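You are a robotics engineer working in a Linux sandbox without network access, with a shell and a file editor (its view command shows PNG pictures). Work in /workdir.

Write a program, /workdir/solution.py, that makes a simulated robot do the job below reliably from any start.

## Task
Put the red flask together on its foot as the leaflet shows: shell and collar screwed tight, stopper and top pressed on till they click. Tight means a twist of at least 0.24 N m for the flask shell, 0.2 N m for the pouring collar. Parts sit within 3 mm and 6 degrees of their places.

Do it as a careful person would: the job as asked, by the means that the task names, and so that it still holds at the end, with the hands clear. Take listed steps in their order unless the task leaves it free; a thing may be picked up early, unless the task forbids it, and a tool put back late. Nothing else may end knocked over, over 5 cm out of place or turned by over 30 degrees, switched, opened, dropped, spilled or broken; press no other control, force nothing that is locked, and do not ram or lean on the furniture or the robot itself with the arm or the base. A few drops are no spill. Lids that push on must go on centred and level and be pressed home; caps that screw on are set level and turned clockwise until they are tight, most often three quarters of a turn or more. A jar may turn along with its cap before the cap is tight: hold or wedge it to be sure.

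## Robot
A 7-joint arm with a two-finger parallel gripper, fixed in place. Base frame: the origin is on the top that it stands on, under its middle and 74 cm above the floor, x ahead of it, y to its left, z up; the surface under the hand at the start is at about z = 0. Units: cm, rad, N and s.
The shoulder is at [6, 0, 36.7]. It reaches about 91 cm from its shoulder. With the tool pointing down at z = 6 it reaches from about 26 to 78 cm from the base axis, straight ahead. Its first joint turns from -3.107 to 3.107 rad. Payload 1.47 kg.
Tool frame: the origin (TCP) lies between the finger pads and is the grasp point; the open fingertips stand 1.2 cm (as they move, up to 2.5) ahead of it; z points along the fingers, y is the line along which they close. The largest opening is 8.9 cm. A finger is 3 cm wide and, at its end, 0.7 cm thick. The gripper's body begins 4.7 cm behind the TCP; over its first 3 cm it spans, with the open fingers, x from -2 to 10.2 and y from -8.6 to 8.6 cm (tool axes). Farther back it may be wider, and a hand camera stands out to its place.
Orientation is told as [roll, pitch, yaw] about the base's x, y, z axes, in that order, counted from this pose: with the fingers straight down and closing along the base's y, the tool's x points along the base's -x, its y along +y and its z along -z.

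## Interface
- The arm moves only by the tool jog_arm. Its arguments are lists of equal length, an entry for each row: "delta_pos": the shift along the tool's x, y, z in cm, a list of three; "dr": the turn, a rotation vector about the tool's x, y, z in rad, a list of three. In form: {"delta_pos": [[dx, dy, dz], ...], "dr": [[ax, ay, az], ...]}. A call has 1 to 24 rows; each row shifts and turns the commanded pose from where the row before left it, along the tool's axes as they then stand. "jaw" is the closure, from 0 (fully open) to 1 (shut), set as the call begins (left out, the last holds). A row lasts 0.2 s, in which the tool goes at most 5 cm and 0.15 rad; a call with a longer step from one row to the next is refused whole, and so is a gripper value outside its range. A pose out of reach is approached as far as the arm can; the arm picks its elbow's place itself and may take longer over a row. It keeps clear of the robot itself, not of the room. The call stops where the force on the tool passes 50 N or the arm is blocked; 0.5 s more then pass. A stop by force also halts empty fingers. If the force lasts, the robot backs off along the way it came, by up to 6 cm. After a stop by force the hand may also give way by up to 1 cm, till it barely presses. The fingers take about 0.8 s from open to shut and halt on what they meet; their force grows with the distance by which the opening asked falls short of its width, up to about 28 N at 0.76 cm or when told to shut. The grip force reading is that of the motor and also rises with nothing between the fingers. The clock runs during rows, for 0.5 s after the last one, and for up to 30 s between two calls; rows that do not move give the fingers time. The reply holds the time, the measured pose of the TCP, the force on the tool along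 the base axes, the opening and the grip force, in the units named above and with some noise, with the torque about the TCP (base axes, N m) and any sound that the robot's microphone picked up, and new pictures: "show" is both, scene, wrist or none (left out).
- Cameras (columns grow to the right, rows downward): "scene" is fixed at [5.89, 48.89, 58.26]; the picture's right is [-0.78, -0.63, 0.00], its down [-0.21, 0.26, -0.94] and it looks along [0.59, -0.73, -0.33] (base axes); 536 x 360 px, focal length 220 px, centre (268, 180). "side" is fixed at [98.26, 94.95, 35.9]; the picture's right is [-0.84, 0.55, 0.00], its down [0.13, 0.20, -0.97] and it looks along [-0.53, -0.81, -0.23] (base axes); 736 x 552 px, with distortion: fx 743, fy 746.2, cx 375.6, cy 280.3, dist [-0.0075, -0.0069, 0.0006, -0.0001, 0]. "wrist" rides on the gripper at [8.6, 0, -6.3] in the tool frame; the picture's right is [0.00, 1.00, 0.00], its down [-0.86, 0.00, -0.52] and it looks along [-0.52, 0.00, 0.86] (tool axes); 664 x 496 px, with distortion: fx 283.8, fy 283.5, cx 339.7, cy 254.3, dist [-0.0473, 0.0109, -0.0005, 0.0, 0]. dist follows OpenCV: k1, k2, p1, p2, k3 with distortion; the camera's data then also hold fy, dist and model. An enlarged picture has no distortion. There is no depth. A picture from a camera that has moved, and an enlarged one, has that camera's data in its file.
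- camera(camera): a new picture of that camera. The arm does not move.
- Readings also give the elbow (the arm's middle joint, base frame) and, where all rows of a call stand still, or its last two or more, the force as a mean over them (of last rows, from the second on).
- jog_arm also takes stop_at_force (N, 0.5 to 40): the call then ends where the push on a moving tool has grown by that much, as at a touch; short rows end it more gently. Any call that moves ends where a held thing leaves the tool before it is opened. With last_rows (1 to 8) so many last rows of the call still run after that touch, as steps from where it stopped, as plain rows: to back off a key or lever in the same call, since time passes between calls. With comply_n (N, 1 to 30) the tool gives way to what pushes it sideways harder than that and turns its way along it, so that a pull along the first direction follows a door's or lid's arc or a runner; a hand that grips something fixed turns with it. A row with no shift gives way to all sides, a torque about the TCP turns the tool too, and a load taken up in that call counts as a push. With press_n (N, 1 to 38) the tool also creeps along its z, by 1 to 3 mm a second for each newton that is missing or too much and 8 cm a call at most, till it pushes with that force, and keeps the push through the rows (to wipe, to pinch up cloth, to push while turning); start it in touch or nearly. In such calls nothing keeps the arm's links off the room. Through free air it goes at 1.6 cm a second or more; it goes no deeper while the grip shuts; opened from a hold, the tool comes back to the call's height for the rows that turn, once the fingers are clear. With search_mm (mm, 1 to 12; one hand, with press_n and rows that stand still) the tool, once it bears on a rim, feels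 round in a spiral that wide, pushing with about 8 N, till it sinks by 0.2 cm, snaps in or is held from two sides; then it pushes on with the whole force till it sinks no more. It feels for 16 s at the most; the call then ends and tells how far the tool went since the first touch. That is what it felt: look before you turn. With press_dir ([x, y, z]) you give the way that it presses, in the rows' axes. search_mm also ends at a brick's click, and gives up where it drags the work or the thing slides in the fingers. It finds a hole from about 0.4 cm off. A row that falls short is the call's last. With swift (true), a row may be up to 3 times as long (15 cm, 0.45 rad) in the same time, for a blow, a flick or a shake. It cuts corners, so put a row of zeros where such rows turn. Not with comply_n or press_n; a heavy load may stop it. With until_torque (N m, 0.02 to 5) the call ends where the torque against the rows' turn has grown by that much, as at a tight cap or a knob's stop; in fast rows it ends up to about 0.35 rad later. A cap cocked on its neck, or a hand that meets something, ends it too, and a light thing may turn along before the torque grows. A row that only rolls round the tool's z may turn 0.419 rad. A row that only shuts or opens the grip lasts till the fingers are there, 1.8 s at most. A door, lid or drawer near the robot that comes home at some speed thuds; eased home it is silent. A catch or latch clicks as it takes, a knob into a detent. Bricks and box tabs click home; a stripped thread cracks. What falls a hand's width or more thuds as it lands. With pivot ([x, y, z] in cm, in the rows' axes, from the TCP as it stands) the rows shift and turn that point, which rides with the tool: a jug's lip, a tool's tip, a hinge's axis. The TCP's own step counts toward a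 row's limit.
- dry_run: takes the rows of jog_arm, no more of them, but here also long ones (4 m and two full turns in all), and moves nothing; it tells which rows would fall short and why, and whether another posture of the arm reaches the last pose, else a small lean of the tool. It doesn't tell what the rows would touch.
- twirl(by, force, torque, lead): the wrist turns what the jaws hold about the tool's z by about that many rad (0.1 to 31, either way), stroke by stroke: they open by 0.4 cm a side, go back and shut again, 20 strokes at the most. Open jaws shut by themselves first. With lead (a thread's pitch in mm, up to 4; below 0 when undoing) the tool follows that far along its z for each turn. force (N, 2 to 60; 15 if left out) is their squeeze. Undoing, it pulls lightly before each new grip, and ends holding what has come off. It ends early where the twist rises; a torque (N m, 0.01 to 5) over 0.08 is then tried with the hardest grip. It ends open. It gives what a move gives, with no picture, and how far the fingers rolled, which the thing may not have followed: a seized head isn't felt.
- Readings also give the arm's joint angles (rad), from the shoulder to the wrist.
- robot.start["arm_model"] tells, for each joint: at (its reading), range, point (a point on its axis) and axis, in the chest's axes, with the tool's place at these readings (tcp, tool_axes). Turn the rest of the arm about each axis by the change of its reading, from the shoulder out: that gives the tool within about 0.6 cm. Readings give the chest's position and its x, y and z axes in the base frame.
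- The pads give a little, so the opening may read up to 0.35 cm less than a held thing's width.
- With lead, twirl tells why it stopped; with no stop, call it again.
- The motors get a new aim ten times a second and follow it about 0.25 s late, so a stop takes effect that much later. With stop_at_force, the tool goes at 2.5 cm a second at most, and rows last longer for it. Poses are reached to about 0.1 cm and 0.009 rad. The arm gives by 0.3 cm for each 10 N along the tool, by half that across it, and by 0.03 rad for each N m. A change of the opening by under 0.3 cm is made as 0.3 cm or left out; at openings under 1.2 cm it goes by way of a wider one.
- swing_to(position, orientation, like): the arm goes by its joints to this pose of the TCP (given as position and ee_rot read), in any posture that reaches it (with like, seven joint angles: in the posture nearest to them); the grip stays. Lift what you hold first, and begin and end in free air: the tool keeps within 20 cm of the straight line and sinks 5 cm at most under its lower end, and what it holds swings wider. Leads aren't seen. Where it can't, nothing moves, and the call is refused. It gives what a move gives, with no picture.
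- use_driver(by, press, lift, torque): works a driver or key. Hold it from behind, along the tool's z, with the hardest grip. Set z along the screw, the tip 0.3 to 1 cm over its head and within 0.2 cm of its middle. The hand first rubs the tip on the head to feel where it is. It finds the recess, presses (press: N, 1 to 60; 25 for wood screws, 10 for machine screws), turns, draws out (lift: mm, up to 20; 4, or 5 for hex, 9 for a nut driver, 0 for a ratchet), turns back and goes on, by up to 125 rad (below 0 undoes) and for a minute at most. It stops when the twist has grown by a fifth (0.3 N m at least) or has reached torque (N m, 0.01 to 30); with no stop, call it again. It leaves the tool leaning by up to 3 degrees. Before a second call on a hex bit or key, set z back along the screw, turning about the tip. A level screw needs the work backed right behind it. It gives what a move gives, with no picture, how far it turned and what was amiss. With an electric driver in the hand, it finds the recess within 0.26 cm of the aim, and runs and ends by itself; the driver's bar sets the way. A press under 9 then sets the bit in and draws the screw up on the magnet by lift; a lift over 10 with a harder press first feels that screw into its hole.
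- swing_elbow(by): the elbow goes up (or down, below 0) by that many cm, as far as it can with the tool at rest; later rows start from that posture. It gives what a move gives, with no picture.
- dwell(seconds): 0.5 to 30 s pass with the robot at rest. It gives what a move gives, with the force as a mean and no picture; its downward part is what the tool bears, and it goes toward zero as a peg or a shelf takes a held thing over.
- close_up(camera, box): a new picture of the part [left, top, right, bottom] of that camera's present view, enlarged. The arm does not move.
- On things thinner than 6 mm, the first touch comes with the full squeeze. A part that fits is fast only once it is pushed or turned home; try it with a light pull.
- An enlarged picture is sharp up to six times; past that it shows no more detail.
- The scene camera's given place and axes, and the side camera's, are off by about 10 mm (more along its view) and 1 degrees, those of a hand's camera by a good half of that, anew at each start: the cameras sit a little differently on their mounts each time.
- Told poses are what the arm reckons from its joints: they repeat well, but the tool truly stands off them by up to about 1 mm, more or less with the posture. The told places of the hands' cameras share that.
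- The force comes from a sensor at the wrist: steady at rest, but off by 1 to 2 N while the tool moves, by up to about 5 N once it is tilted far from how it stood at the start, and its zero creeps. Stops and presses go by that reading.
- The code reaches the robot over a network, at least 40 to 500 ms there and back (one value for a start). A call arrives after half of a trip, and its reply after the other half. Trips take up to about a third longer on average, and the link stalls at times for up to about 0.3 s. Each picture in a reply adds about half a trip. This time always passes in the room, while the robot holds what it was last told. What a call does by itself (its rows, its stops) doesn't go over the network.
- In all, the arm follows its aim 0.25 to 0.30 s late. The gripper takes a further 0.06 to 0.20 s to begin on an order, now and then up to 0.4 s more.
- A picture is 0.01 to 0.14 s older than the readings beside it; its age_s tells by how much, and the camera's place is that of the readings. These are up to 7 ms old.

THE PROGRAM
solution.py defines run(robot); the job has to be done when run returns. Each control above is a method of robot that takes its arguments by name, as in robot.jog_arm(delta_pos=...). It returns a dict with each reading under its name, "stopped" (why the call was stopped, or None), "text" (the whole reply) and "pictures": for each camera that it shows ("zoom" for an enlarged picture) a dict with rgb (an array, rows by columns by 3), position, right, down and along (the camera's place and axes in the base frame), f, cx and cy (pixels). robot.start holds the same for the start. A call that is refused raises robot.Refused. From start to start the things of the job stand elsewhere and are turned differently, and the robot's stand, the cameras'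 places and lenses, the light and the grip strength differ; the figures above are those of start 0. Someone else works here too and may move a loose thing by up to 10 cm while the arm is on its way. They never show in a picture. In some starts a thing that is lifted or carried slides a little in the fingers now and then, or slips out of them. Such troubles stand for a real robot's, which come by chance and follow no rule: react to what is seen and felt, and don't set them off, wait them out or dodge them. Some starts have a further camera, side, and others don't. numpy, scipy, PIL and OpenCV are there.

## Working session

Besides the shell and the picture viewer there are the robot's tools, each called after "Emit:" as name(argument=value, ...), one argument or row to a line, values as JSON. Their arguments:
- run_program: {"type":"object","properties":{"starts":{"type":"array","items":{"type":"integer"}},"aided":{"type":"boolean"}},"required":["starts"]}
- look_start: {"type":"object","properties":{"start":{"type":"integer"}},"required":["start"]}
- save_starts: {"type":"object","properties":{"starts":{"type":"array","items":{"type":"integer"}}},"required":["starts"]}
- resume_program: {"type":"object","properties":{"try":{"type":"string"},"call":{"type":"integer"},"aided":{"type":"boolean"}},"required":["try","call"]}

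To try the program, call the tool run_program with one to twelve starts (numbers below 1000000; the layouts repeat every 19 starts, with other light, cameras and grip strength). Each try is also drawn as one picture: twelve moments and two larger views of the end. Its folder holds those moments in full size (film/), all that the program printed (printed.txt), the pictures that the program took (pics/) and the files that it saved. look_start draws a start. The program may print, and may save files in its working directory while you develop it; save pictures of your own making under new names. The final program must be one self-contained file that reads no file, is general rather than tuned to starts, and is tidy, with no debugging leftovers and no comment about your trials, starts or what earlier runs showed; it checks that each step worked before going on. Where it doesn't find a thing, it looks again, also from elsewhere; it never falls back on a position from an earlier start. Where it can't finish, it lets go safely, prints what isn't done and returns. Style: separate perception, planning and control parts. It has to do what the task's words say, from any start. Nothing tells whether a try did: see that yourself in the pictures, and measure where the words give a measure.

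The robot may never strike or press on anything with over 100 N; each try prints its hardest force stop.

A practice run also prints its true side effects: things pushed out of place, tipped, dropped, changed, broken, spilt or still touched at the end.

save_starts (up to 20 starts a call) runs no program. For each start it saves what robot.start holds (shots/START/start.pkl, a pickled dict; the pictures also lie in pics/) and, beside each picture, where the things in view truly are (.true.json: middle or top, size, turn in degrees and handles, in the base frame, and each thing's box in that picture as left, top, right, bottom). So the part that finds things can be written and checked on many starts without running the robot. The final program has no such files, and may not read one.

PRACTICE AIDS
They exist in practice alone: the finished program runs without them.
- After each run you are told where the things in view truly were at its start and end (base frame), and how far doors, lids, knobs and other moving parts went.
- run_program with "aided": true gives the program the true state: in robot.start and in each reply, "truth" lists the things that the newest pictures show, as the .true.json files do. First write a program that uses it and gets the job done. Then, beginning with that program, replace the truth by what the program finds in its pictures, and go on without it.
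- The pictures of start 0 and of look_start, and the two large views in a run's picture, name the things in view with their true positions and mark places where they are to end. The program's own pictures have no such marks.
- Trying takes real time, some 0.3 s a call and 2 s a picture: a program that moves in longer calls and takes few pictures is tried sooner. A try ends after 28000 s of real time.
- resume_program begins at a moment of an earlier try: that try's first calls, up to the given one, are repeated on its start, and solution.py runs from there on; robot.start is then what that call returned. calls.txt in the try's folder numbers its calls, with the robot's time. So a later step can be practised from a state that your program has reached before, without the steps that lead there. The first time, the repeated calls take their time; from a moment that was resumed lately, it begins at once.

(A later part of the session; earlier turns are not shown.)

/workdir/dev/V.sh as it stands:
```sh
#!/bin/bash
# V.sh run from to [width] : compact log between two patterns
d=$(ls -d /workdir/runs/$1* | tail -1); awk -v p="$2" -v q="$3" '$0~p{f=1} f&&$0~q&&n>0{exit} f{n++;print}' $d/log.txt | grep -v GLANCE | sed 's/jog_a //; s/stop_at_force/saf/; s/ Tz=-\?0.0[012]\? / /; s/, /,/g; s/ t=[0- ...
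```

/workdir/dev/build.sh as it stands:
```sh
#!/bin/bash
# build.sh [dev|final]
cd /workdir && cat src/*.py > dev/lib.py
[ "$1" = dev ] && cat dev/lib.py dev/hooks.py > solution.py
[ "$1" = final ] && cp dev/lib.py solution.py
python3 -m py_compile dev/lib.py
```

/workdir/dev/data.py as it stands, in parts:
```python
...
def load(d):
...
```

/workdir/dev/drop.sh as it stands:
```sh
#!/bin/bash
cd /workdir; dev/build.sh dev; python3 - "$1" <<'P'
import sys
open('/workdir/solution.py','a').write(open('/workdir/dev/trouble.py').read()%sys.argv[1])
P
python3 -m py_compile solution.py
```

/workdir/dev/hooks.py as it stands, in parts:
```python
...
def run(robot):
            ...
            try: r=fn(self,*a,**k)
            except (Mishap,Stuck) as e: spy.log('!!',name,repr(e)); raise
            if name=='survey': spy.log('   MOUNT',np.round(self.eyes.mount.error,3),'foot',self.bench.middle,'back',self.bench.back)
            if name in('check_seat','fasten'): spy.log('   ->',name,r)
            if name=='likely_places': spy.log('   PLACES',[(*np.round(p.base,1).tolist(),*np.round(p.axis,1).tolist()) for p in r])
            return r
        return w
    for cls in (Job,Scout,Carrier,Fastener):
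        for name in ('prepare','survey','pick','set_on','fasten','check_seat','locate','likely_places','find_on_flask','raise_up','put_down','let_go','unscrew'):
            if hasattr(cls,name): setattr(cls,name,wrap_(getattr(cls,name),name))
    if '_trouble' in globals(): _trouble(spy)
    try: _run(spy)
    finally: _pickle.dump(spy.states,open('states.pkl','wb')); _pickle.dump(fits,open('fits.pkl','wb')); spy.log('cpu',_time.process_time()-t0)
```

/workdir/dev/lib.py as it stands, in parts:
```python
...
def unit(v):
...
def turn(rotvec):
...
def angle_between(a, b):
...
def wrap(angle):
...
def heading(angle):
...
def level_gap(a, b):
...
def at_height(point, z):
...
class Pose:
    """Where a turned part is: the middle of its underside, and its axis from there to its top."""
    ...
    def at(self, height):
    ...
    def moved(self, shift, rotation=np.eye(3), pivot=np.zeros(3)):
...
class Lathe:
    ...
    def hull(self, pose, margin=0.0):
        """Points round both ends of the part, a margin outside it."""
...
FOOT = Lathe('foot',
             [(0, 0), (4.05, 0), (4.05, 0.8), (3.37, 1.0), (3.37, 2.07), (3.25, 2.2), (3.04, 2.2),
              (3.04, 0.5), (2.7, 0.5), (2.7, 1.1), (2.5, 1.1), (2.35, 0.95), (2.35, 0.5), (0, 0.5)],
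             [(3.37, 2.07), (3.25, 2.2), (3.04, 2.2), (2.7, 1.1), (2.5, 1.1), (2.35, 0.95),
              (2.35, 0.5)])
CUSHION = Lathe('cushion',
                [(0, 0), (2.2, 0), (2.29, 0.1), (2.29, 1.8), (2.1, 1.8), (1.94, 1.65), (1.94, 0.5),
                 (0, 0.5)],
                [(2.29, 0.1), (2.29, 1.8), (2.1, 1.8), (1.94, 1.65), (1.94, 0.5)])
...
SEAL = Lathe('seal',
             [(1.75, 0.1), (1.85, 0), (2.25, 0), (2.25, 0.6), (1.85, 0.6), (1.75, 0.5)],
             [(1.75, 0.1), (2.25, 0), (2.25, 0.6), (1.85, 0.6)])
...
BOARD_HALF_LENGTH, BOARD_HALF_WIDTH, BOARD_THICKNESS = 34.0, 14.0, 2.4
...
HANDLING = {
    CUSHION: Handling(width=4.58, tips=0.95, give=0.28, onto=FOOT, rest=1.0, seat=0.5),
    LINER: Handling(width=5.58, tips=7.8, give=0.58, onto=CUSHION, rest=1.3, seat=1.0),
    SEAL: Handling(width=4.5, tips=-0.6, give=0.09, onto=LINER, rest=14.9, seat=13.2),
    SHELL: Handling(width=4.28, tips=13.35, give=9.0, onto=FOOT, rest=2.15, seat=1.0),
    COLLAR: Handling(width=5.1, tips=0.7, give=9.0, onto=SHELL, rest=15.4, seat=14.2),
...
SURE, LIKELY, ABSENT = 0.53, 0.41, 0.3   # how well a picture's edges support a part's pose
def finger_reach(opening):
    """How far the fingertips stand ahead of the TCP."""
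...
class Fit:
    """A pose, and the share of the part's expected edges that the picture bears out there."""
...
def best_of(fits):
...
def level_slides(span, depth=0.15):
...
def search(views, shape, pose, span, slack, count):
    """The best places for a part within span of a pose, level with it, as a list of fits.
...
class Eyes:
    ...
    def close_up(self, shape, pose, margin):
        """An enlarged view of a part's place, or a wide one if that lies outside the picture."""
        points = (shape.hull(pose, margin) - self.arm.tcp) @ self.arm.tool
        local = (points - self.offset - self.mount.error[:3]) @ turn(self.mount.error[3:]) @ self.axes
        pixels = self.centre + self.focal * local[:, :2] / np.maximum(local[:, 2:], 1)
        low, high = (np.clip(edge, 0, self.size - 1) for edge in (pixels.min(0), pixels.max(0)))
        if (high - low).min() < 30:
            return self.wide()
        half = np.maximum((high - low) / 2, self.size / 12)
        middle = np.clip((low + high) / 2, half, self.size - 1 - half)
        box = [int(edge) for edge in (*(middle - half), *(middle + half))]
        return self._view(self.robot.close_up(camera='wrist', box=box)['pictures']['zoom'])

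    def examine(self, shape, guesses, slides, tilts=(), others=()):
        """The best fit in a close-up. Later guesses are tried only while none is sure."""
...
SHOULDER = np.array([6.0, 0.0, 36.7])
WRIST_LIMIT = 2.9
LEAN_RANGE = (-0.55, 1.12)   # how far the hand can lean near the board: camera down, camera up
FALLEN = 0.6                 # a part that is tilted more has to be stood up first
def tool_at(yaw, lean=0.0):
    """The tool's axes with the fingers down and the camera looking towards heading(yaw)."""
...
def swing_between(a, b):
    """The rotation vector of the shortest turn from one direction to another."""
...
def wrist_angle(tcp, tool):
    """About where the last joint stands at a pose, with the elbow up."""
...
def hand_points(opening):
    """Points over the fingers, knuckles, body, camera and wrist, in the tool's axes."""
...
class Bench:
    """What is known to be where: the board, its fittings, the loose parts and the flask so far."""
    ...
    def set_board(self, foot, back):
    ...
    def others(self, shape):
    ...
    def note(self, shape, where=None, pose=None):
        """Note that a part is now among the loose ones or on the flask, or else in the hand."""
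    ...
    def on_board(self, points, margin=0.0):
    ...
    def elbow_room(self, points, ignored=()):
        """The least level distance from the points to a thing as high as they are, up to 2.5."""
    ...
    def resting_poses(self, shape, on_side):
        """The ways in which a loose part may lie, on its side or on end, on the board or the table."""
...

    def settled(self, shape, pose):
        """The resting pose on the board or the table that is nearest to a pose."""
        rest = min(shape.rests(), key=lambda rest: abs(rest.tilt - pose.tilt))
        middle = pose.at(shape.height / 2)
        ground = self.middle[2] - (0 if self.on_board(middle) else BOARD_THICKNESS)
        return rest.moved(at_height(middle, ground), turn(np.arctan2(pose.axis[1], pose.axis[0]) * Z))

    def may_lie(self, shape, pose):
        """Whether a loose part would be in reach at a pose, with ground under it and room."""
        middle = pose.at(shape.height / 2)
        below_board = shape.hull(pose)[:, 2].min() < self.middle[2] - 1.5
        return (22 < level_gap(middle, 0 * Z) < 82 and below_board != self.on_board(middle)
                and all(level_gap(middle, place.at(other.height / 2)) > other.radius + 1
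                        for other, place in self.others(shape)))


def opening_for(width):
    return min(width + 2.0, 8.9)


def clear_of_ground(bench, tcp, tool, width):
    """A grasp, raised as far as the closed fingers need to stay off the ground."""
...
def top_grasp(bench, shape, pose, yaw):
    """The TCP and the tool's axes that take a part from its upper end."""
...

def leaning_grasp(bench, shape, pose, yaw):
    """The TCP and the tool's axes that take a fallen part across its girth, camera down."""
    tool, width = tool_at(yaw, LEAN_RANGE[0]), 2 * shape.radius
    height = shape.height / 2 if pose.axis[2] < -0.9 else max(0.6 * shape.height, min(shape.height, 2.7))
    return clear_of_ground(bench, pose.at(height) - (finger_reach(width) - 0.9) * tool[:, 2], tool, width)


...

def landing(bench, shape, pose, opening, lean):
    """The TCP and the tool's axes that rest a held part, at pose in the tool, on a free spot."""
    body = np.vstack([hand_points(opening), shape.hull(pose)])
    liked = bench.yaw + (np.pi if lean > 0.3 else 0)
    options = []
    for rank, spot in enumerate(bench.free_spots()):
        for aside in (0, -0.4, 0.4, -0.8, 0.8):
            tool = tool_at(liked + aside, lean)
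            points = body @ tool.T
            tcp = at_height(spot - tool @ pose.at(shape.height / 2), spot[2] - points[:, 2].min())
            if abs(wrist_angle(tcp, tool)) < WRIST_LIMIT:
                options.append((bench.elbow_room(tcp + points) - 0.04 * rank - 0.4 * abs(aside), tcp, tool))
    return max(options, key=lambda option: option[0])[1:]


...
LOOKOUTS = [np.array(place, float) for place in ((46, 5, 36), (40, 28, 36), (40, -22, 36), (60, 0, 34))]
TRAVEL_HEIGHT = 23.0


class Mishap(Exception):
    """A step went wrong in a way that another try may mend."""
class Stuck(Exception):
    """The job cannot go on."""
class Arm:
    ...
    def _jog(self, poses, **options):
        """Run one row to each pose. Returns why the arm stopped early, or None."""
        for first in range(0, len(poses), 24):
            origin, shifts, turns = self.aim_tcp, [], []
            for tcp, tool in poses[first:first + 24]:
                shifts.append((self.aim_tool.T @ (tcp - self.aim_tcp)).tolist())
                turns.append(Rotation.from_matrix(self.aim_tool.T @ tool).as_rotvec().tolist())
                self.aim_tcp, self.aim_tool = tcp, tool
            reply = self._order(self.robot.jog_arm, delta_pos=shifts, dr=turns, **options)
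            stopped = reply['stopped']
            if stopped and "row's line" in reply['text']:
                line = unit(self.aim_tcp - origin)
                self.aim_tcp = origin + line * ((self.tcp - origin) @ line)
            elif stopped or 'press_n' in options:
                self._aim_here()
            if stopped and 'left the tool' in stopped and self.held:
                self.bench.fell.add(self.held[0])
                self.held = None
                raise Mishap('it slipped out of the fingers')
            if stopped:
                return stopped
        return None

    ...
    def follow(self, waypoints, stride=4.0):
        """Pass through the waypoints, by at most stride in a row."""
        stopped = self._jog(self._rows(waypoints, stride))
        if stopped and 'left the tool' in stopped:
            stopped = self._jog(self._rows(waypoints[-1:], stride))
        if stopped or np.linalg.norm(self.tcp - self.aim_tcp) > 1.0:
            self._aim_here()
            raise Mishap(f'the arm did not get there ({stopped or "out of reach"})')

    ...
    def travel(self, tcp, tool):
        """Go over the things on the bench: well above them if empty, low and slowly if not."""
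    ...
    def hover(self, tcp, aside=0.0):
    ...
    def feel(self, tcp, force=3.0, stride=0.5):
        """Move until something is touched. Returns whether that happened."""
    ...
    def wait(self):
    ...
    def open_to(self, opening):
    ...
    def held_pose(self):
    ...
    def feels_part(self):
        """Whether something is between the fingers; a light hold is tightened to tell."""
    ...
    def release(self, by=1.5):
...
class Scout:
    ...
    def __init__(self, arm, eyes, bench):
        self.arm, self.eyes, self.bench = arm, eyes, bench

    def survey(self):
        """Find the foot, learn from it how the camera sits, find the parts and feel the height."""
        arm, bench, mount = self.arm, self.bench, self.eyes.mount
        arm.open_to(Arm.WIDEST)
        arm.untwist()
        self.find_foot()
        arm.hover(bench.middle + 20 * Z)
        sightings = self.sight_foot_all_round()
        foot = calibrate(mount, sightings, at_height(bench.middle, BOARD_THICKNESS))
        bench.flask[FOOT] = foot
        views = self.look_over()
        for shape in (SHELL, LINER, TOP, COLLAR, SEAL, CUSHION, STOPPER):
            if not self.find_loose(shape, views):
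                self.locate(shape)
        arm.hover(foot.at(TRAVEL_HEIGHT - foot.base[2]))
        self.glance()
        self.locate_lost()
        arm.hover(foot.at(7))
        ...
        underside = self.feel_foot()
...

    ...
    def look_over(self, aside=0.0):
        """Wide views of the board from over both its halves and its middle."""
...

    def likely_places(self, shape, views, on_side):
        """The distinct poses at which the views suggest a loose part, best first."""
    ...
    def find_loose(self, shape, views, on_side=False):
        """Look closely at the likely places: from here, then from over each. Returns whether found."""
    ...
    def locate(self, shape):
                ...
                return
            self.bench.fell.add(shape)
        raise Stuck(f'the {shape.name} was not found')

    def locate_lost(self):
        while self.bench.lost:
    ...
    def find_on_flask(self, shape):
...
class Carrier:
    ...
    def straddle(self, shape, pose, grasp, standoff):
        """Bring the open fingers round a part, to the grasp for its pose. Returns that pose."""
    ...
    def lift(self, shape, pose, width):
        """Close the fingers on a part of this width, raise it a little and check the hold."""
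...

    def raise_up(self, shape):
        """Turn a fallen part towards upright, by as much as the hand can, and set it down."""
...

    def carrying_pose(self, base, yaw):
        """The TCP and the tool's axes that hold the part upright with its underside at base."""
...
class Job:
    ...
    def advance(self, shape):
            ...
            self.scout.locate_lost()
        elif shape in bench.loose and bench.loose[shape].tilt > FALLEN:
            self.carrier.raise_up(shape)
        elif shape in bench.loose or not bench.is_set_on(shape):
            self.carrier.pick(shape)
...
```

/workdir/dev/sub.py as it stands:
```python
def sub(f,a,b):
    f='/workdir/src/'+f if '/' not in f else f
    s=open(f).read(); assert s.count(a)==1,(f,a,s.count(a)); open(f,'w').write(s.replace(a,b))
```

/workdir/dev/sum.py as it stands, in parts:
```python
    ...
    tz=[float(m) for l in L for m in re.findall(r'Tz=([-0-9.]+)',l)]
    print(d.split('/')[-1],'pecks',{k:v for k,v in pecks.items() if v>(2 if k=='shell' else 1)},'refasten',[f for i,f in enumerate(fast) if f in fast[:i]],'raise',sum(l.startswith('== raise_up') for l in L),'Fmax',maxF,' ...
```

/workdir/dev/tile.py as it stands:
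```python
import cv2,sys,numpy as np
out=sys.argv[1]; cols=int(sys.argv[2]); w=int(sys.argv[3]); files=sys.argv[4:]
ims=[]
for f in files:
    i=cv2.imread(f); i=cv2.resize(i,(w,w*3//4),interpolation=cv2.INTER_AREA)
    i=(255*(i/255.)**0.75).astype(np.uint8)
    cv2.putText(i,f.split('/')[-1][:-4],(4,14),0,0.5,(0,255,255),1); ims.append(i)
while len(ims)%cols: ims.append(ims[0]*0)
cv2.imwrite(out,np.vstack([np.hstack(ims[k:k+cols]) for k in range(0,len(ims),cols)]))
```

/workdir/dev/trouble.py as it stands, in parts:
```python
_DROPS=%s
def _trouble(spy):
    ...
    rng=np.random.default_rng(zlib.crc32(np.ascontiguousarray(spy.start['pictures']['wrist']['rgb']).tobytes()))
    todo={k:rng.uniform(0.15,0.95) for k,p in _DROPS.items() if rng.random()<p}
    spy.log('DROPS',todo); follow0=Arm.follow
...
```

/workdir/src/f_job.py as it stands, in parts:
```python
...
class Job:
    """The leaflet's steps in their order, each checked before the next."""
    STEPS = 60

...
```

```bash
cd /workdir && grep -B1 "did not get there" runs/034_start5/log.txt | cut -c1-400 | head -3; grep -A4 "^208 " runs/034_start5/log.txt | cut -c1-330;  dev/V.sh 034_start4 "EMULATED DROP" "raise_up" 170 | grep "FIT\|PLACES" | tail -9; ls runs/034_start4 | grep fit_14
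```

```text
208 jog_a n=8 t=303.2 p=[56.88,22.19,32.38] e=[0.0,0.002,-0.787] F=[-0.6,0.4,-0.6] Tz=0.02 w=8.89 g=0.1 j7=-1.827
!! locate Mishap('the arm did not get there (out of reach)')
208 jog_a n=8 t=303.2 p=[56.88,22.19,32.38] e=[0.0,0.002,-0.787] F=[-0.6,0.4,-0.6] Tz=0.02 w=8.89 g=0.1 j7=-1.827
!! locate Mishap('the arm did not get there (out of reach)')
== let_go (call 208)
209 jog_a jaw=0.0 n=1 t=304.0 p=[56.87,22.16,32.42] e=[0.002,0.0,-0.787] F=[-0.5,0.4,-0.5] Tz=0.01 w=8.89 g=0.1 j7=-1.829
210 jog_a n=2 t=305.0 p=[56.89,22.2,36.42] e=[0.003,0.0,-0.785] F=[-0.6,0.3,-0.6] Tz=0.01 w=8.89 g=0.0 j7=-1.84
   FIT@136 cushion 0.13 ev -38 base [38.01,-21.41,4.21] axis [0.0,0.0,-1.0] moved [-0.22,0.99,0.01] err [-15.19,-34.21,-1.29] tilt 48
   FIT@138 cushion 0.29 ev -32 base [52.26,8.42,2.51] axis [-0.075,0.069,0.995] moved [0.26,-0.09,0.4] err [-1.01,-4.32,-1.19] tilt 48
   PLACES [(32.9,-9.8,4.7,0.8,-0.6,0.0),(61.7,15.6,4.7,-0.8,0.6,0.0),(79.3,4.6,2.3,0.8,0.6,0.0),(34.3,-11.0,4.7,-0.8,0.6,0.0),(60.1,16.8,4.7,0.8,-0.6,0.0)]
   FIT@140 cushion 0.14 ev -41 base [34.31,-9.88,4.73] axis [0.822,-0.57,-0.01] moved [-1.03,0.93,-0.02] err [-18.15,-23.19,0.12] tilt 48
   FIT@142 cushion 0.13 ev -88 base [63.09,14.57,4.71] axis [-0.75,0.662,-0.005] moved [-1.73,0.23,-0.01] err [9.21,2.37,0.11] tilt 48
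   FIT@144 cushion 0.46 ev 11 base [78.49,4.11,2.27] axis [0.702,0.712,0.021] moved [0.22,-0.95,0.03] err [25.92,-8.05,-2.31] tilt 48
   FIT@145 cushion 0.37 ev -7 base [79.85,5.35,2.31] axis [-0.698,-0.716,-0.018] moved [-0.1,0.04,-0.01] err [26.02,-8.09,-2.3] tilt 48
   FIT@147 cushion 0.13 ev -88 base [35.14,-12.26,4.69] axis [-0.737,0.676,0.015] moved [-1.51,-0.31,0.02] err [-18.73,-24.46,0.1] tilt 48
   FIT@149 cushion 0.13 ev -44 base [61.5,15.47,4.72] axis [0.835,-0.55,-0.012] moved [-1.91,0.06,-0.01] err [9.05,2.18,0.11] tilt 48
fit_140_095.jpg
fit_142_096.jpg
fit_144_097.jpg
fit_145_098.jpg
fit_147_099.jpg
fit_149_100.jpg
```

```bash
cd /workdir && python3 dev/tile.py /tmp/t2.jpg 2 520 runs/034_start4/fit_144_097.jpg $(ls runs/034_start4/fit_138* | tail -1) && echo ok
```

```text
ok
```

View /tmp/t2.jpg

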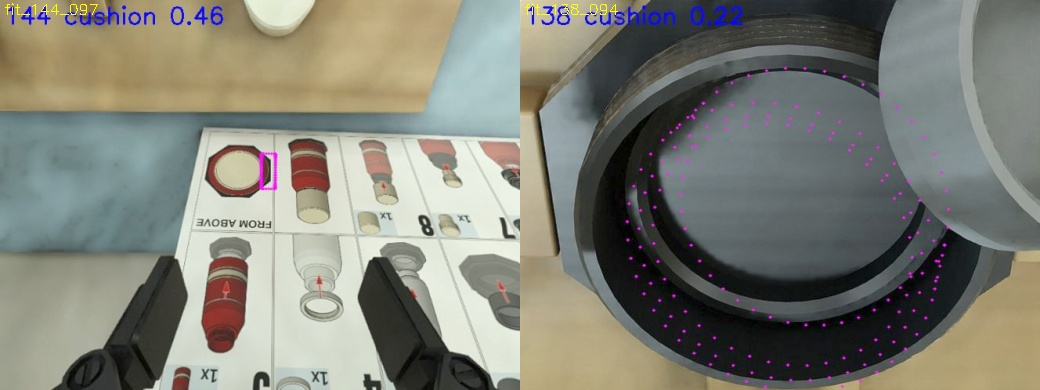

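```bash
cd /workdir && cp -r src /tmp/src_before_lean && cat > /tmp/p.py <<'E'
import sys,re; sys.path.insert(0,'/workdir/dev')
from sub import sub
def cut(f,a,b,new):
    f='/workdir/src/'+f; s=open(f).read(); i=s.index(a); j=s.index(b,i) if b else len(s); open(f,'w').write(s[:i]+new+s[j:])
sub('c_perception.py','if (high - low).min() < 30:','if (high - low).min() < 5:')
# ---- planning
cut('d_planning.py','    def settled(self','    def settled(self','''    def leaning_poses(self, shape):
        """The ways in which a fallen part may lean, with its middle over the foot."""
        step = min(1.2 / shape.height, 0.25)
        for tilt in np.arange(step, np.pi / 2 if shape is SEAL else np.pi, step):
            if shape.height > 6 and tilt > 0.35 and abs(tilt - np.pi / 2) > 0.2:
                continue
            for angle in np.arange(0, 2 * np.pi, step / np.sin(tilt)):
                axis = turn(tilt * heading(angle)) @ Z
                pose = Pose(-shape.height / 2 * axis, axis)
                yield pose.moved(self.middle + (0.4 - shape.hull(pose)[:, 2].min()) * Z)

''')
cut('d_planning.py','    def may_lie(self','def opening_for','''    def may_lie(self, shape, pose, ignored=()):
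        """Whether a loose part would be in reach at a pose, with ground under it and room."""
        middle = pose.at(shape.height / 2)
        below_board = shape.hull(pose)[:, 2].min() < self.middle[2] - 1.5
        return (22 < level_gap(middle, 0 * Z) < 82 and below_board != self.on_board(middle)
                and (middle - self.middle) @ self.back < BOARD_HALF_WIDTH + shape.radius + 1
                and all(level_gap(middle, place.at(other.height / 2)) > other.radius + 1
                        for other, place in self.others(shape) if other not in ignored))


''')
cut('d_planning.py','def leaning_grasp','def landing','''def girth_grasp(bench, shape, pose, yaw, lean):
    """The TCP and the tool's axes that take a part across its girth, however it lies."""
    tool, width = tool_at(yaw, lean), 2 * shape.radius
    closing = tool[:, 1]
    tool = turn(swing_between(closing, closing - (closing @ pose.axis) * pose.axis)) @ tool
    height = max(0.6 * shape.height, min(shape.height, 2.7))
    if pose.axis[2] < -0.9:
        height = shape.height / 2
    tcp = pose.at(height) - (finger_reach(width) - 0.9) * tool[:, 2]
    return clear_of_ground(bench, tcp, tool, width)


def room_for(bench, tcp, tool, opening, ignored):
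    """The hand's level distance from the nearest thing at a pose; -inf if the arm can't get there."""
    if abs(wrist_angle(tcp, tool)) > WRIST_LIMIT:
        return -np.inf
    return bench.elbow_room(tcp + hand_points(opening) @ tool.T, ignored)


def best_yaw(bench, tcp_and_tool, opening, ignored, liked):
    """The yaw near the liked one that leaves the hand most room."""
    return wrap(max(liked + YAWS, key=lambda yaw: (
        room_for(bench, *tcp_and_tool(yaw), opening, ignored) - 0.4 * abs(yaw - liked))))


def lies_awkwardly(bench, shape):
    """Whether a loose part has fallen over, or stands too close to something to be taken from above."""
    pose, opening = bench.loose[shape], opening_for(HANDLING[shape].width)
    return pose.tilt > FALLEN or shape.height < 6 and all(
        room_for(bench, *top_grasp(bench, shape, pose, bench.yaw + yaw), opening, [shape]) < 0.3
        for yaw in YAWS)


def rescue_angles(bench, shape, standoff):
    """The yaw and lean of the girth grasp for a part that lies awkwardly.

    Room for the hand comes first. Then a fallen part is taken with the camera low over its
    upper end, from where the hand can turn it farthest.
    """
    pose, opening = bench.loose[shape], opening_for(2 * shape.radius)
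    on_side = pose.tilt > FALLEN and pose.axis[2] > -0.9
    liked_yaw = np.arctan2(-pose.axis[1], -pose.axis[0]) if on_side else bench.yaw
    liked_lean = LEAN_RANGE[0] if pose.tilt > FALLEN else 0.0

    def merit(angles):
        tcp, tool = girth_grasp(bench, shape, pose, *angles)
        before = tcp - standoff * tool[:, 2]
        wrist = at_height(before, max(before[2], TRAVEL_HEIGHT)) - HAND_LENGTH * tool[:, 2]
        if np.linalg.norm(wrist - SHOULDER) > ARM_LENGTH:
            return -np.inf
        room = min(room_for(bench, place, tool, opening, [shape]) for place in (tcp, before))
        return min(room, 0.8) - 0.4 * abs(angles[1] - liked_lean) - 0.1 * abs(angles[0] - liked_yaw)

    return max(((liked_yaw + yaw, lean) for yaw in ((0, np.pi) if on_side else YAWS)
                for lean in np.linspace(-1, 1, 9) * LEAN_RANGE[0]), key=merit)


def resting_lean(shape, pose):
    """The lean at which a held part, at pose in the tool, would rest as nearly upright as it can."""
    rests = np.array([rest.tilt for rest in shape.rests()])
    return min(np.linspace(*LEAN_RANGE, 168), key=lambda lean: (
        rests + 4 * np.abs(angle_between(tool_at(0, lean) @ pose.axis, Z) - rests)).min())


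''')
sub('d_planning.py','''def landing(bench, shape, pose, opening, lean):
    """The TCP and the tool's axes that rest a held part, at pose in the tool, on a free spot."""
    body = np.vstack([hand_points(opening), shape.hull(pose)])
''','''def landing(bench, shape, pose, opening):
    """The TCP and the tool's axes that rest a held part, at pose in the tool, on a free spot."""
    body, lean = np.vstack([hand_points(opening), shape.hull(pose)]), resting_lean(shape, pose)
''')
sub('d_planning.py','''WRIST_LIMIT = 2.9
''','''ARM_LENGTH, HAND_LENGTH = 71.0, 30.0   # from the shoulder to the wrist, and on to the TCP
TRAVEL_HEIGHT = 23.0
WRIST_LIMIT = 2.9
YAWS = np.arange(-8, 8) * np.pi / 8
''')
sub('e_control.py','TRAVEL_HEIGHT = 23.0\n','')
# ---- arm
sub('e_control.py','''                self.bench.fell.add(self.held[0])
                self.held = None
                raise Mishap('it slipped out of the fingers')
''','''                raise Mishap('it slipped')
''')
sub('e_control.py','''        if stopped or np.linalg.norm(self.tcp - self.aim_tcp) > 1.0:
''','''        if not stopped and np.linalg.norm(self.tcp - self.aim_tcp) > 1.0:
            self.wait()
        if stopped or np.linalg.norm(self.tcp - self.aim_tcp) > 1.0:
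''')
# ---- scout
sub('f_job.py','''        self.arm, self.eyes, self.bench = arm, eyes, bench

''','''        self.arm, self.eyes, self.bench, self.searches = arm, eyes, bench, Counter()

''')
sub('f_job.py','''            if not self.find_loose(shape, views):
                self.locate(shape)
''','''            fit = self.seek(shape, views, bench.resting_poses(shape, on_side=False))
            if fit.support > LIKELY:
                bench.note(shape, bench.loose, fit.pose)
            else:
                self.locate(shape)
        bench.peg = bench.loose[SEAL].base
''')
cut('f_job.py','    def likely_places','    def locate_lost','''    def likely_places(self, shape, views, poses, leaning):
        """The distinct places at which the views suggest a loose part in one of the poses, best first."""
        span, slack, count = (6 + shape.height / 2, 0.4, 3) if leaning else (36, 0.2, 12)
        fits = [fit for pose in poses for fit in search(views, shape, pose, span, slack, count)
                if self.bench.may_lie(shape, fit.pose, (FOOT, CUSHION) if leaning else ())]
        places = []
        for fit in sorted(fits, key=lambda fit: -fit.support):
            if len(places) < (10 if leaning else 5) and all(
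                    np.linalg.norm(fit.pose.base - place.base) > 3
                    or angle_between(fit.pose.axis, place.axis) > 0.5 for place in places):
                places.append(fit.pose)
        return places

    def examine_loose(self, shape, pose, span):
        """Measure a loose part near a pose. One that fell may lean, or lie on something."""
        slides, tilts = level_slides(span), ()
        if shape in self.bench.fell:
            across = unit(np.cross(pose.axis, [0.3, 0.5, 0.1]))
            slides = level_slides(span, min(span, 0.9))
            tilts = [(way, min(span, 1) / max(shape.height, 5)) for way in (across, np.cross(pose.axis, across))]
        return self.eyes.examine(shape, [pose], slides, tilts, self.bench.others(shape))

    def examine_from_over(self, shape, pose):
        """The best fit near a pose; a part that fell is tried either way round."""
        with suppress(Mishap):
            self.arm.hover(at_height(pose.at(shape.height / 2), TRAVEL_HEIGHT))
        fit = self.examine_loose(shape, pose, 1.5)
        if shape in self.bench.fell and fit.support > ABSENT:
            poses = [fit.pose] + [Pose(fit.pose.at(shape.height), -fit.pose.axis)] * (shape is not SEAL)
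            fit = max([fit] + [self.examine_loose(shape, pose, 0.6) for pose in poses],
                      key=lambda fit: fit.evidence)
        return fit

    def seek(self, shape, views, poses, best=Fit(None), leaning=False):
        """Look closely at the likely places, from here and from over each, till a fit is sure."""
        places = self.likely_places(shape, views, poses, leaning) if best.support < SURE else []
        for place in [] if shape in self.bench.fell else places:
            if best.support < SURE:
                best = best_of([best, self.examine_loose(shape, place, 2.5)])
        for place in places:
            if best.support < SURE:
                best = best_of([best, self.examine_from_over(shape, place)])
        return best

    def locate(self, shape):
        """Look for a part standing, on the flask, lying and leaning, and again from other sides."""
        bench, sides = self.bench, (0.0, 0.0, -1.6, 3.1)
        for _ in sides:
            views = self.look_over(sides[self.searches[shape] % len(sides)])
            self.searches[shape] += 1
            fit = self.seek(shape, views, bench.resting_poses(shape, on_side=False))
            if fit.support < (SURE if shape in bench.fell else LIKELY) and self.find_on_flask(shape):
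                return
            if shape in bench.fell:
                fit = self.seek(shape, views, bench.leaning_poses(shape), fit, leaning=True)
                fit = self.seek(shape, views, bench.resting_poses(shape, on_side=True), fit)
            if fit.support > LIKELY:
                return bench.note(shape, bench.loose, fit.pose)
            bench.fell.add(shape)
        raise Stuck(f'the {shape.name} was not found')

''')
cut('f_job.py','    def raise_up','    def carrying_pose','''    def rescue(self, shape):
        """Take a part that lies awkwardly, and set it down on a free spot, more upright if it fell."""
        bench, standoff = self.bench, shape.radius + 3.5
        angles = rescue_angles(bench, shape, standoff)
        self.arm.open_to(opening_for(2 * shape.radius))
        pose = self.straddle(shape, bench.loose[shape],
                             lambda seen: girth_grasp(bench, shape, seen, *angles), standoff)
        self.lift(shape, pose, 2 * shape.radius)
        self.put_down()

    def put_down(self):
        """Rest the held part on a free spot of the board, and let go of it there."""
        arm, bench, (shape, pose) = self.arm, self.bench, self.arm.held
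        tcp, tool = landing(bench, shape, pose, arm.opening + 1.5)
        try:
            arm.travel(tcp + 2 * Z, tool)
        except Mishap:
            if not arm.feels_part():
                raise
        arm.feel(at_height(arm.aim_tcp, tcp[2] - 1.0), force=2.5, stride=0.25)
        pose = arm.held_pose()
        arm.release()
        bench.fell.add(shape)
        bench.note(shape, bench.loose, bench.settled(shape, pose))

''')
sub('f_job.py','''        elif shape in bench.loose and bench.loose[shape].tilt > FALLEN:
            self.carrier.raise_up(shape)
''','''        elif shape in bench.loose and lies_awkwardly(bench, shape):
            self.carrier.rescue(shape)
''')
sub('/workdir/dev/hooks.py',"'raise_up'","'rescue'")
sub('/workdir/dev/sum.py',"== raise_up","== rescue")
sub('/workdir/dev/trouble.py',"""            self.bench.fell.add(shape)
""","""            self.open_to(w-HANDLING[shape].give); self.held=held
""")
sub('/workdir/dev/trouble.py',"rng.uniform(0.15,0.95)","rng.uniform(*_DROPS.get('span',(0.15,0.95)))")
sub('/workdir/dev/trouble.py',"if rng.random()<p","if k!='span' and rng.random()<p")
E
python3 /tmp/p.py && dev/build.sh dev && cat > /tmp/room.py <<'E'
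import sys,pickle,glob; sys.path.insert(0,'/workdir/dev')
from lib import *
N={s.name:s for s in (FOOT,*HANDLING)}
P=lambda d:{N[k]:Pose(np.array(v[0]),np.array(v[1])) for k,v in d.items()}
for r in sorted(glob.glob('/workdir/runs/034*')):
    S=pickle.load(open(r+'/states.pkl','rb')); out={}
    for n,st in S.items():
        if not st['to_do'] or st['peg'] is None: continue
        s=N[st['to_do'][0]]
        if s.name in out or s.name not in st['loose'] or len(st['loose'])<len(st['to_do']): continue
        b=Bench(); b.set_board(None,np.array(st['back'])); b.flask=P(st['flask']); b.loose=P(st['loose']); b.peg=np.array(st['peg'])
        out[s.name]=round(max(room_for(b,*top_grasp(b,s,b.loose[s],b.yaw+y),opening_for(HANDLING[s].width),[s]) for y in YAWS),1)
    print(r[-6:],{k:float(v) for k,v in out.items()})
for s in HANDLING: print(s.name,[round(r.tilt,2) for r in s.rests()],len(list(b.leaning_poses(s))))
E
python3 /tmp/room.py
```

```text
start0 {'cushion': 2.5, 'liner': 2.5, 'seal': 1.4}
start1 {'cushion': 2.5}
start2 {'cushion': 2.5, 'liner': 2.5, 'seal': 1.4, 'shell': 2.5, 'collar': 2.5, 'stopper': 2.5, 'top': 2.5}
start3 {'cushion': 2.5, 'liner': 2.5, 'seal': 1.4, 'shell': 2.5, 'collar': 2.5, 'stopper': 2.5, 'top': 2.5}
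start4 {'cushion': 2.5}
start5 {'cushion': 2.5, 'liner': 2.5, 'seal': 1.4, 'shell': 2.5}
cushion [1.57, 3.14, 0.0] 208
liner [1.57, 3.14, 0.0] 397
seal [0.0, 1.57, 3.14] 110
shell [0.0, 1.57, 3.14] 452
collar [0.0, 1.86, 3.14] 208
stopper [0.0, 1.35, 1.57, 3.14] 208
top [0.0, 1.57, 3.14] 208
```

```bash
cd /workdir && sed -i 's/STEPS = 60/STEPS = 45/' src/f_job.py && dev/drop.sh "dict(cushion=.3,liner=.5,seal=.5,shell=.5,collar=.5,stopper=.5,top=.5)" && cat >> dev/trouble.py <<'E'
_print=print; _said=[]
def print(*a):
    line=' '.join(map(str,a)); _said.append(line)
    if _said.count(line)<3: _print(line)
E
dev/drop.sh "dict(cushion=.3,liner=.5,seal=.5,shell=.5,collar=.5,stopper=.5,top=.5)"
```

```text
(no output)
```

Emit:
run_program(
  starts=[0,1,4,5],
  aided=true,
)

```text
start 0: the program crashed; ended at 0 s after 0 calls; force stops 0; side effects: none; picture: runs/035_start0/film.png
truly, at the start (base frame, cm): rubber cushion middle [54.0, 32.3, 3.3], turned -135.0 degrees; glass liner middle [44.4, 5.8, 9.3], turned -135.0 degrees; neck seal middle [60.7, 38.3, 3.7], turned -135.0 degrees; flask shell middle [36.6, -2.0, 9.8], turned -135.0 degrees; pouring collar middle [35.6, 14.6, 3.7], turned -135.0 degrees; flask stopper middle [29.2, 8.3, 4.2], turned -135.0 degrees; flask top middle [63.9, 28.1, 4.8], turned -135.0 degrees; flask foot middle [49.0, 18.9, 3.5], turned -135.0 degrees; flask board middle [49.0, 18.9, 1.8], turned -135.0 degrees
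truly, at the end (base frame, cm): rubber cushion middle [54.0, 32.3, 3.3], turned -135.0 degrees; glass liner middle [44.4, 5.8, 9.3], turned -135.0 degrees; neck seal middle [60.7, 38.3, 3.7], turned -135.0 degrees; flask shell middle [36.6, -2.0, 9.8], turned -135.0 degrees; pouring collar middle [35.6, 14.6, 3.7], turned -135.0 degrees; flask stopper middle [29.2, 8.3, 4.2], turned -135.0 degrees; flask top middle [63.9, 28.1, 4.8], turned -135.0 degrees; flask foot middle [49.0, 18.9, 3.5], turned -135.0 degrees; flask board middle [49.0, 18.9, 1.8], turned -135.0 degrees
Traceback (most recent call last):
  File "solution.py", line 1768, in run
    if '_trouble' in globals(): _trouble(spy)
                                ~~~~~~~~^^^^^
  File "solution.py", line 1777, in _trouble
    spy.log('DROPS',todo); follow0=Arm.follow
    ~~~~~~~^^^^^^^^^^^^^^
  File "solution.py", line 1707, in log
    def log(s,*a): print(*a,file=s.f,flush=True)
                   ~~~~~^^^^^^^^^^^^^^^^^^^^^^^^
TypeError: print() got an unexpected keyword argument 'file'

start 1: the program crashed; ended at 0 s after 0 calls; force stops 0; side effects: none; picture: runs/035_start1/film.png
truly, at the start (base frame, cm): rubber cushion middle [54.0, 32.3, 3.3], turned -135.0 degrees; glass liner middle [44.4, 5.8, 9.3], turned -135.0 degrees; neck seal middle [60.7, 38.3, 3.7], turned -135.0 degrees; flask shell middle [36.6, -2.0, 9.8], turned -135.0 degrees; pouring collar middle [35.6, 14.6, 3.7], turned -135.0 degrees; flask stopper middle [29.2, 8.3, 4.2], turned -135.0 degrees; flask top middle [63.9, 28.1, 4.8], turned -135.0 degrees; flask foot middle [49.0, 18.9, 3.5], turned -135.0 degrees; flask board middle [49.0, 18.9, 1.8], turned -135.0 degrees
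truly, at the end (base frame, cm): rubber cushion middle [54.0, 32.3, 3.3], turned -135.0 degrees; glass liner middle [44.4, 5.8, 9.3], turned -135.0 degrees; neck seal middle [60.7, 38.3, 3.7], turned -135.0 degrees; flask shell middle [36.6, -2.0, 9.8], turned -135.0 degrees; pouring collar middle [35.6, 14.6, 3.7], turned -135.0 degrees; flask stopper middle [29.2, 8.3, 4.2], turned -135.0 degrees; flask top middle [63.9, 28.1, 4.8], turned -135.0 degrees; flask foot middle [49.0, 18.9, 3.5], turned -135.0 degrees; flask board middle [49.0, 18.9, 1.8], turned -135.0 degrees
Traceback (most recent call last):
  File "solution.py", line 1768, in run
    if '_trouble' in globals(): _trouble(spy)
                                ~~~~~~~~^^^^^
  File "solution.py", line 1777, in _trouble
    spy.log('DROPS',todo); follow0=Arm.follow
    ~~~~~~~^^^^^^^^^^^^^^
  File "solution.py", line 1707, in log
    def log(s,*a): print(*a,file=s.f,flush=True)
                   ~~~~~^^^^^^^^^^^^^^^^^^^^^^^^
TypeError: print() got an unexpected keyword argument 'file'

start 4: the program crashed; ended at 0 s after 0 calls; force stops 0; side effects: none; picture: runs/035_start4/film.png
truly, at the start (base frame, cm): rubber cushion middle [57.5, 21.7, 3.3], turned -135.0 degrees; glass liner middle [47.9, -4.8, 9.3], turned -135.0 degrees; neck seal middle [64.2, 27.7, 3.7], turned -135.0 degrees; flask shell middle [40.2, -12.6, 9.8], turned -135.0 degrees; pouring collar middle [39.1, 4.0, 3.7], turned -135.0 degrees; flask stopper middle [32.7, -2.3, 4.2], turned -135.0 degrees; flask top middle [67.4, 17.5, 4.8], turned -135.0 degrees; flask foot middle [52.5, 8.3, 3.5], turned -135.0 degrees; flask board middle [52.5, 8.3, 1.8], turned -135.0 degrees
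truly, at the end (base frame, cm): rubber cushion middle [57.5, 21.7, 3.3], turned -135.0 degrees; glass liner middle [47.9, -4.8, 9.3], turned -135.0 degrees; neck seal middle [64.2, 27.7, 3.7], turned -135.0 degrees; flask shell middle [40.2, -12.6, 9.8], turned -135.0 degrees; pouring collar middle [39.1, 4.0, 3.7], turned -135.0 degrees; flask stopper middle [32.7, -2.3, 4.2], turned -135.0 degrees; flask top middle [67.4, 17.5, 4.8], turned -135.0 degrees; flask foot middle [52.5, 8.3, 3.5], turned -135.0 degrees; flask board middle [52.5, 8.3, 1.8], turned -135.0 degrees
Traceback (most recent call last):
  File "solution.py", line 1768, in run
    if '_trouble' in globals(): _trouble(spy)
                                ~~~~~~~~^^^^^
  File "solution.py", line 1777, in _trouble
    spy.log('DROPS',todo); follow0=Arm.follow
    ~~~~~~~^^^^^^^^^^^^^^
  File "solution.py", line 1707, in log
    def log(s,*a): print(*a,file=s.f,flush=True)
                   ~~~~~^^^^^^^^^^^^^^^^^^^^^^^^
TypeError: print() got an unexpected keyword argument 'file'

start 5: the program crashed; ended at 0 s after 0 calls; force stops 0; side effects: none; picture: runs/035_start5/film.png
truly, at the start (base frame, cm): rubber cushion middle [54.0, 25.2, 3.3], turned -135.0 degrees; glass liner middle [44.4, -1.3, 9.3], turned -135.0 degrees; neck seal middle [60.7, 31.3, 3.7], turned -135.0 degrees; flask shell middle [36.6, -9.1, 9.8], turned -135.0 degrees; pouring collar middle [35.6, 7.6, 3.7], turned -135.0 degrees; flask stopper middle [29.2, 1.2, 4.2], turned -135.0 degrees; flask top middle [63.9, 21.0, 4.8], turned -135.0 degrees
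truly, at the end (base frame, cm): rubber cushion middle [54.0, 25.2, 3.3], turned -135.0 degrees; glass liner middle [44.4, -1.3, 9.3], turned -135.0 degrees; neck seal middle [60.7, 31.3, 3.7], turned -135.0 degrees; flask shell middle [36.6, -9.1, 9.8], turned -135.0 degrees; pouring collar middle [35.6, 7.6, 3.7], turned -135.0 degrees; flask stopper middle [29.2, 1.2, 4.2], turned -135.0 degrees; flask top middle [63.9, 21.0, 4.8], turned -135.0 degrees
Traceback (most recent call last):
  File "solution.py", line 1768, in run
    if '_trouble' in globals(): _trouble(spy)
                                ~~~~~~~~^^^^^
  File "solution.py", line 1777, in _trouble
    spy.log('DROPS',todo); follow0=Arm.follow
    ~~~~~~~^^^^^^^^^^^^^^
  File "solution.py", line 1707, in log
    def log(s,*a): print(*a,file=s.f,flush=True)
                   ~~~~~^^^^^^^^^^^^^^^^^^^^^^^^
TypeError: print() got an unexpected keyword argument 'file'
```

```bash
cd /workdir && sed -i 's/^def print(\*a):/def print(*a,**k):\n    if k: return _print(*a,**k)/' dev/trouble.py && dev/drop.sh "dict(cushion=.3,liner=.5,seal=.5,shell=.5,collar=.5,stopper=.5,top=.5)"; tail -6 solution.py; python3 -m pyflakes dev/lib.py 2>&1 | head
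```

```text
    Arm.follow=follow
_print=print; _said=[]
def print(*a,**k):
    if k: return _print(*a,**k)
    line=' '.join(map(str,a)); _said.append(line)
    if _said.count(line)<3: _print(line)
python3.13: No module named pyflakes
```

Emit:
run_program(
  starts=[0,1,4,5],
  aided=true,
)

```text
start 0: the program ran to its end; ended at 1200 s after 680 calls; force stops 0; side effects: none; picture: runs/036_start0/film.png
truly, at the start (base frame, cm): rubber cushion middle [54.0, 32.3, 3.3], turned -135.0 degrees; glass liner middle [44.4, 5.8, 9.3], turned -135.0 degrees; neck seal middle [60.7, 38.3, 3.7], turned -135.0 degrees; flask shell middle [36.6, -2.0, 9.8], turned -135.0 degrees; pouring collar middle [35.6, 14.6, 3.7], turned -135.0 degrees; flask stopper middle [29.2, 8.3, 4.2], turned -135.0 degrees; flask top middle [63.9, 28.1, 4.8], turned -135.0 degrees; flask foot middle [49.0, 18.9, 3.5], turned -135.0 degrees; flask board middle [49.0, 18.9, 1.8], turned -135.0 degrees
truly, at the end (base frame, cm): rubber cushion middle [48.9, 18.8, 3.8], turned -89.0 degrees; glass liner middle [49.2, 10.2, 5.4], turned -8.0 degrees; neck seal middle [52.2, 24.8, 3.2], turned -109.0 degrees; flask shell middle [36.6, -2.0, 9.8], turned -135.0 degrees; pouring collar middle [35.6, 14.6, 3.7], turned -135.0 degrees; flask stopper middle [29.2, 8.3, 4.2], turned -135.0 degrees; flask top middle [63.9, 28.0, 4.8], turned -135.0 degrees; flask foot middle [49.0, 18.9, 3.5], turned -134.0 degrees; flask board middle [49.0, 18.9, 1.8], turned -135.0 degrees; flask leaflet middle [82.5, 15.0, 13.3], turned -136.0 degrees
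drop cushion [52.  27.4  5.2]
   now [52.1, 27.3, 3.3] 0
The cushion: it is not seen in the fingers; looking again.
drop seal [52.7 25.3 19.1]
   now [52.9, 25.1, 3.2] 13
The seal: it is not seen in the fingers; looking again.
The seal: it is not seen in the fingers; looking again.
The seal: the fingers met something; looking again.
The seal: the fingers met something; looking again.
The seal: the seal has been moved; looking again.
The seal: the seal has been moved; looking again.
Not done: seal, shell, collar, stopper, top (too many tries).

start 1: the program ran to its end; ended at 1001 s after 484 calls; force stops 0; side effects: none; picture: runs/036_start1/film.png
truly, at the start (base frame, cm): rubber cushion middle [54.0, 32.3, 3.3], turned -135.0 degrees; glass liner middle [44.4, 5.8, 9.3], turned -135.0 degrees; neck seal middle [60.7, 38.3, 3.7], turned -135.0 degrees; flask shell middle [36.6, -2.0, 9.8], turned -135.0 degrees; pouring collar middle [35.6, 14.6, 3.7], turned -135.0 degrees; flask stopper middle [29.2, 8.3, 4.2], turned -135.0 degrees; flask top middle [63.9, 28.1, 4.8], turned -135.0 degrees; flask foot middle [49.0, 18.9, 3.5], turned -135.0 degrees; flask board middle [49.0, 18.9, 1.8], turned -135.0 degrees
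truly, at the end (base frame, cm): rubber cushion middle [49.1, 18.8, 3.8], turned 134.0 degrees; glass liner middle [49.0, 18.9, 10.2], turned -66.0 degrees; neck seal middle [49.1, 18.9, 15.9], turned -133.0 degrees; flask shell middle [49.0, 18.9, 10.8], turned -131.0 degrees; pouring collar middle [49.0, 18.9, 17.9], turned -114.0 degrees; flask stopper middle [49.0, 18.9, 19.1], turned -131.0 degrees; flask top middle [49.0, 18.9, 19.5], turned -93.0 degrees; flask foot middle [49.0, 18.9, 3.5], turned -136.0 degrees; flask board middle [49.0, 18.9, 1.8], turned -135.0 degrees; flask leaflet middle [86.4, 20.1, 13.3], turned -136.0 degrees
drop cushion [51.4 25.7  6. ]
   now [51.4, 25.7, 3.8] 13
The cushion: it is not seen in the fingers; looking again.
drop shell [48.1 17.4 18.3]
   now [49.1, 18.9, 11.7] 0
The shell: it slipped out of the fingers; looking again.
The collar: it is no longer where it was; looking again.
drop collar [42.   7.7 14.3]
   now [41.9, 7.6, 3.7] 0
The collar: it slipped out of the fingers; looking again.
drop top [55.4 23.  20.7]
   now [66.4, 27.1, 4.8] 180
The top: it slipped out of the fingers; looking again.
The flask is assembled.

start 4: the program ran to its end; ended at 1314 s after 662 calls; force stops 0; side effects: none; picture: runs/036_start4/film.png
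truly, at the start (base frame, cm): rubber cushion middle [57.5, 21.7, 3.3], turned -135.0 degrees; glass liner middle [47.9, -4.8, 9.3], turned -135.0 degrees; neck seal middle [64.2, 27.7, 3.7], turned -135.0 degrees; flask shell middle [40.2, -12.6, 9.8], turned -135.0 degrees; pouring collar middle [39.1, 4.0, 3.7], turned -135.0 degrees; flask stopper middle [32.7, -2.3, 4.2], turned -135.0 degrees; flask top middle [67.4, 17.5, 4.8], turned -135.0 degrees; flask foot middle [52.5, 8.3, 3.5], turned -135.0 degrees; flask board middle [52.5, 8.3, 1.8], turned -135.0 degrees
truly, at the end (base frame, cm): rubber cushion middle [52.7, 8.2, 3.8], turned -79.0 degrees; glass liner middle [52.8, 8.2, 10.2], turned 122.0 degrees; neck seal middle [52.8, 8.2, 15.9], turned -133.0 degrees; flask shell middle [68.3, -19.9, 3.7], turned 114.0 degrees; pouring collar middle [39.1, 4.0, 3.7], turned -135.0 degrees; flask stopper middle [32.7, -2.3, 4.2], turned -135.0 degrees; flask top middle [67.4, 17.5, 4.8], turned -135.0 degrees; flask foot middle [52.6, 8.3, 3.5], turned -135.0 degrees; flask board middle [52.5, 8.3, 1.8], turned -135.0 degrees
The cushion: it is no longer where it was; looking again.
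drop cushion [51.5 12.1  6. ]
   now [52.0, 12.8, 4.6] 47
The cushion: it is not seen in the fingers; looking again.
The cushion: the cushion has been moved; looking again.
The cushion: the cushion has been moved; looking again.
drop liner [50.5  2.4  6.1]
   now [46.3, -8.7, 5.1] 92
The liner: it slipped out of the fingers; looking again.
The liner: the liner has been moved; looking again.
The shell: the shell has been moved; looking again.
drop shell [50.6  5.1 18.5]
   now [68.3, -19.9, 3.7] 90
The shell: it slipped out of the fingers; looking again.
Not done: shell, collar, stopper, top (the shell was not found).

start 5: the program ran to its end; ended at 1171 s after 800 calls; force stops 0; side effects: none; picture: runs/036_start5/film.png
truly, at the start (base frame, cm): rubber cushion middle [54.0, 25.2, 3.3], turned -135.0 degrees; glass liner middle [44.4, -1.3, 9.3], turned -135.0 degrees; neck seal middle [60.7, 31.3, 3.7], turned -135.0 degrees; flask shell middle [36.6, -9.1, 9.8], turned -135.0 degrees; pouring collar middle [35.6, 7.6, 3.7], turned -135.0 degrees; flask stopper middle [29.2, 1.2, 4.2], turned -135.0 degrees; flask top middle [63.9, 21.0, 4.8], turned -135.0 degrees
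truly, at the end (base frame, cm): rubber cushion middle [49.0, 11.9, 3.8], turned -135.0 degrees; glass liner middle [49.0, 11.9, 10.2], turned -89.0 degrees; neck seal middle [58.3, 26.5, 2.7], turned -135.0 degrees; flask shell middle [36.6, -9.1, 9.8], turned -135.0 degrees; pouring collar middle [35.6, 7.6, 3.7], turned -135.0 degrees; flask stopper middle [29.2, 1.2, 4.2], turned -135.0 degrees; flask top middle [63.9, 21.0, 4.8], turned -135.0 degrees; flask foot middle [49.1, 11.8, 3.5], turned -135.0 degrees; flask board middle [49.0, 11.8, 1.8], turned -135.0 degrees; flask leaflet middle [84.9, 11.0, 13.3], turned -133.0 degrees
drop liner [46.9  5.9  6. ]
   now [51.9, -1.5, 5.1] 89
The liner: it slipped out of the fingers; looking again.
drop seal [57.7 26.3  5.7]
   now [57.7, 26.4, 2.7] 0
The seal: it is not seen in the fingers; looking again.
The seal: it is not seen in the fingers; looking again.
Not done: seal, shell, collar, stopper, top (too many tries).
```

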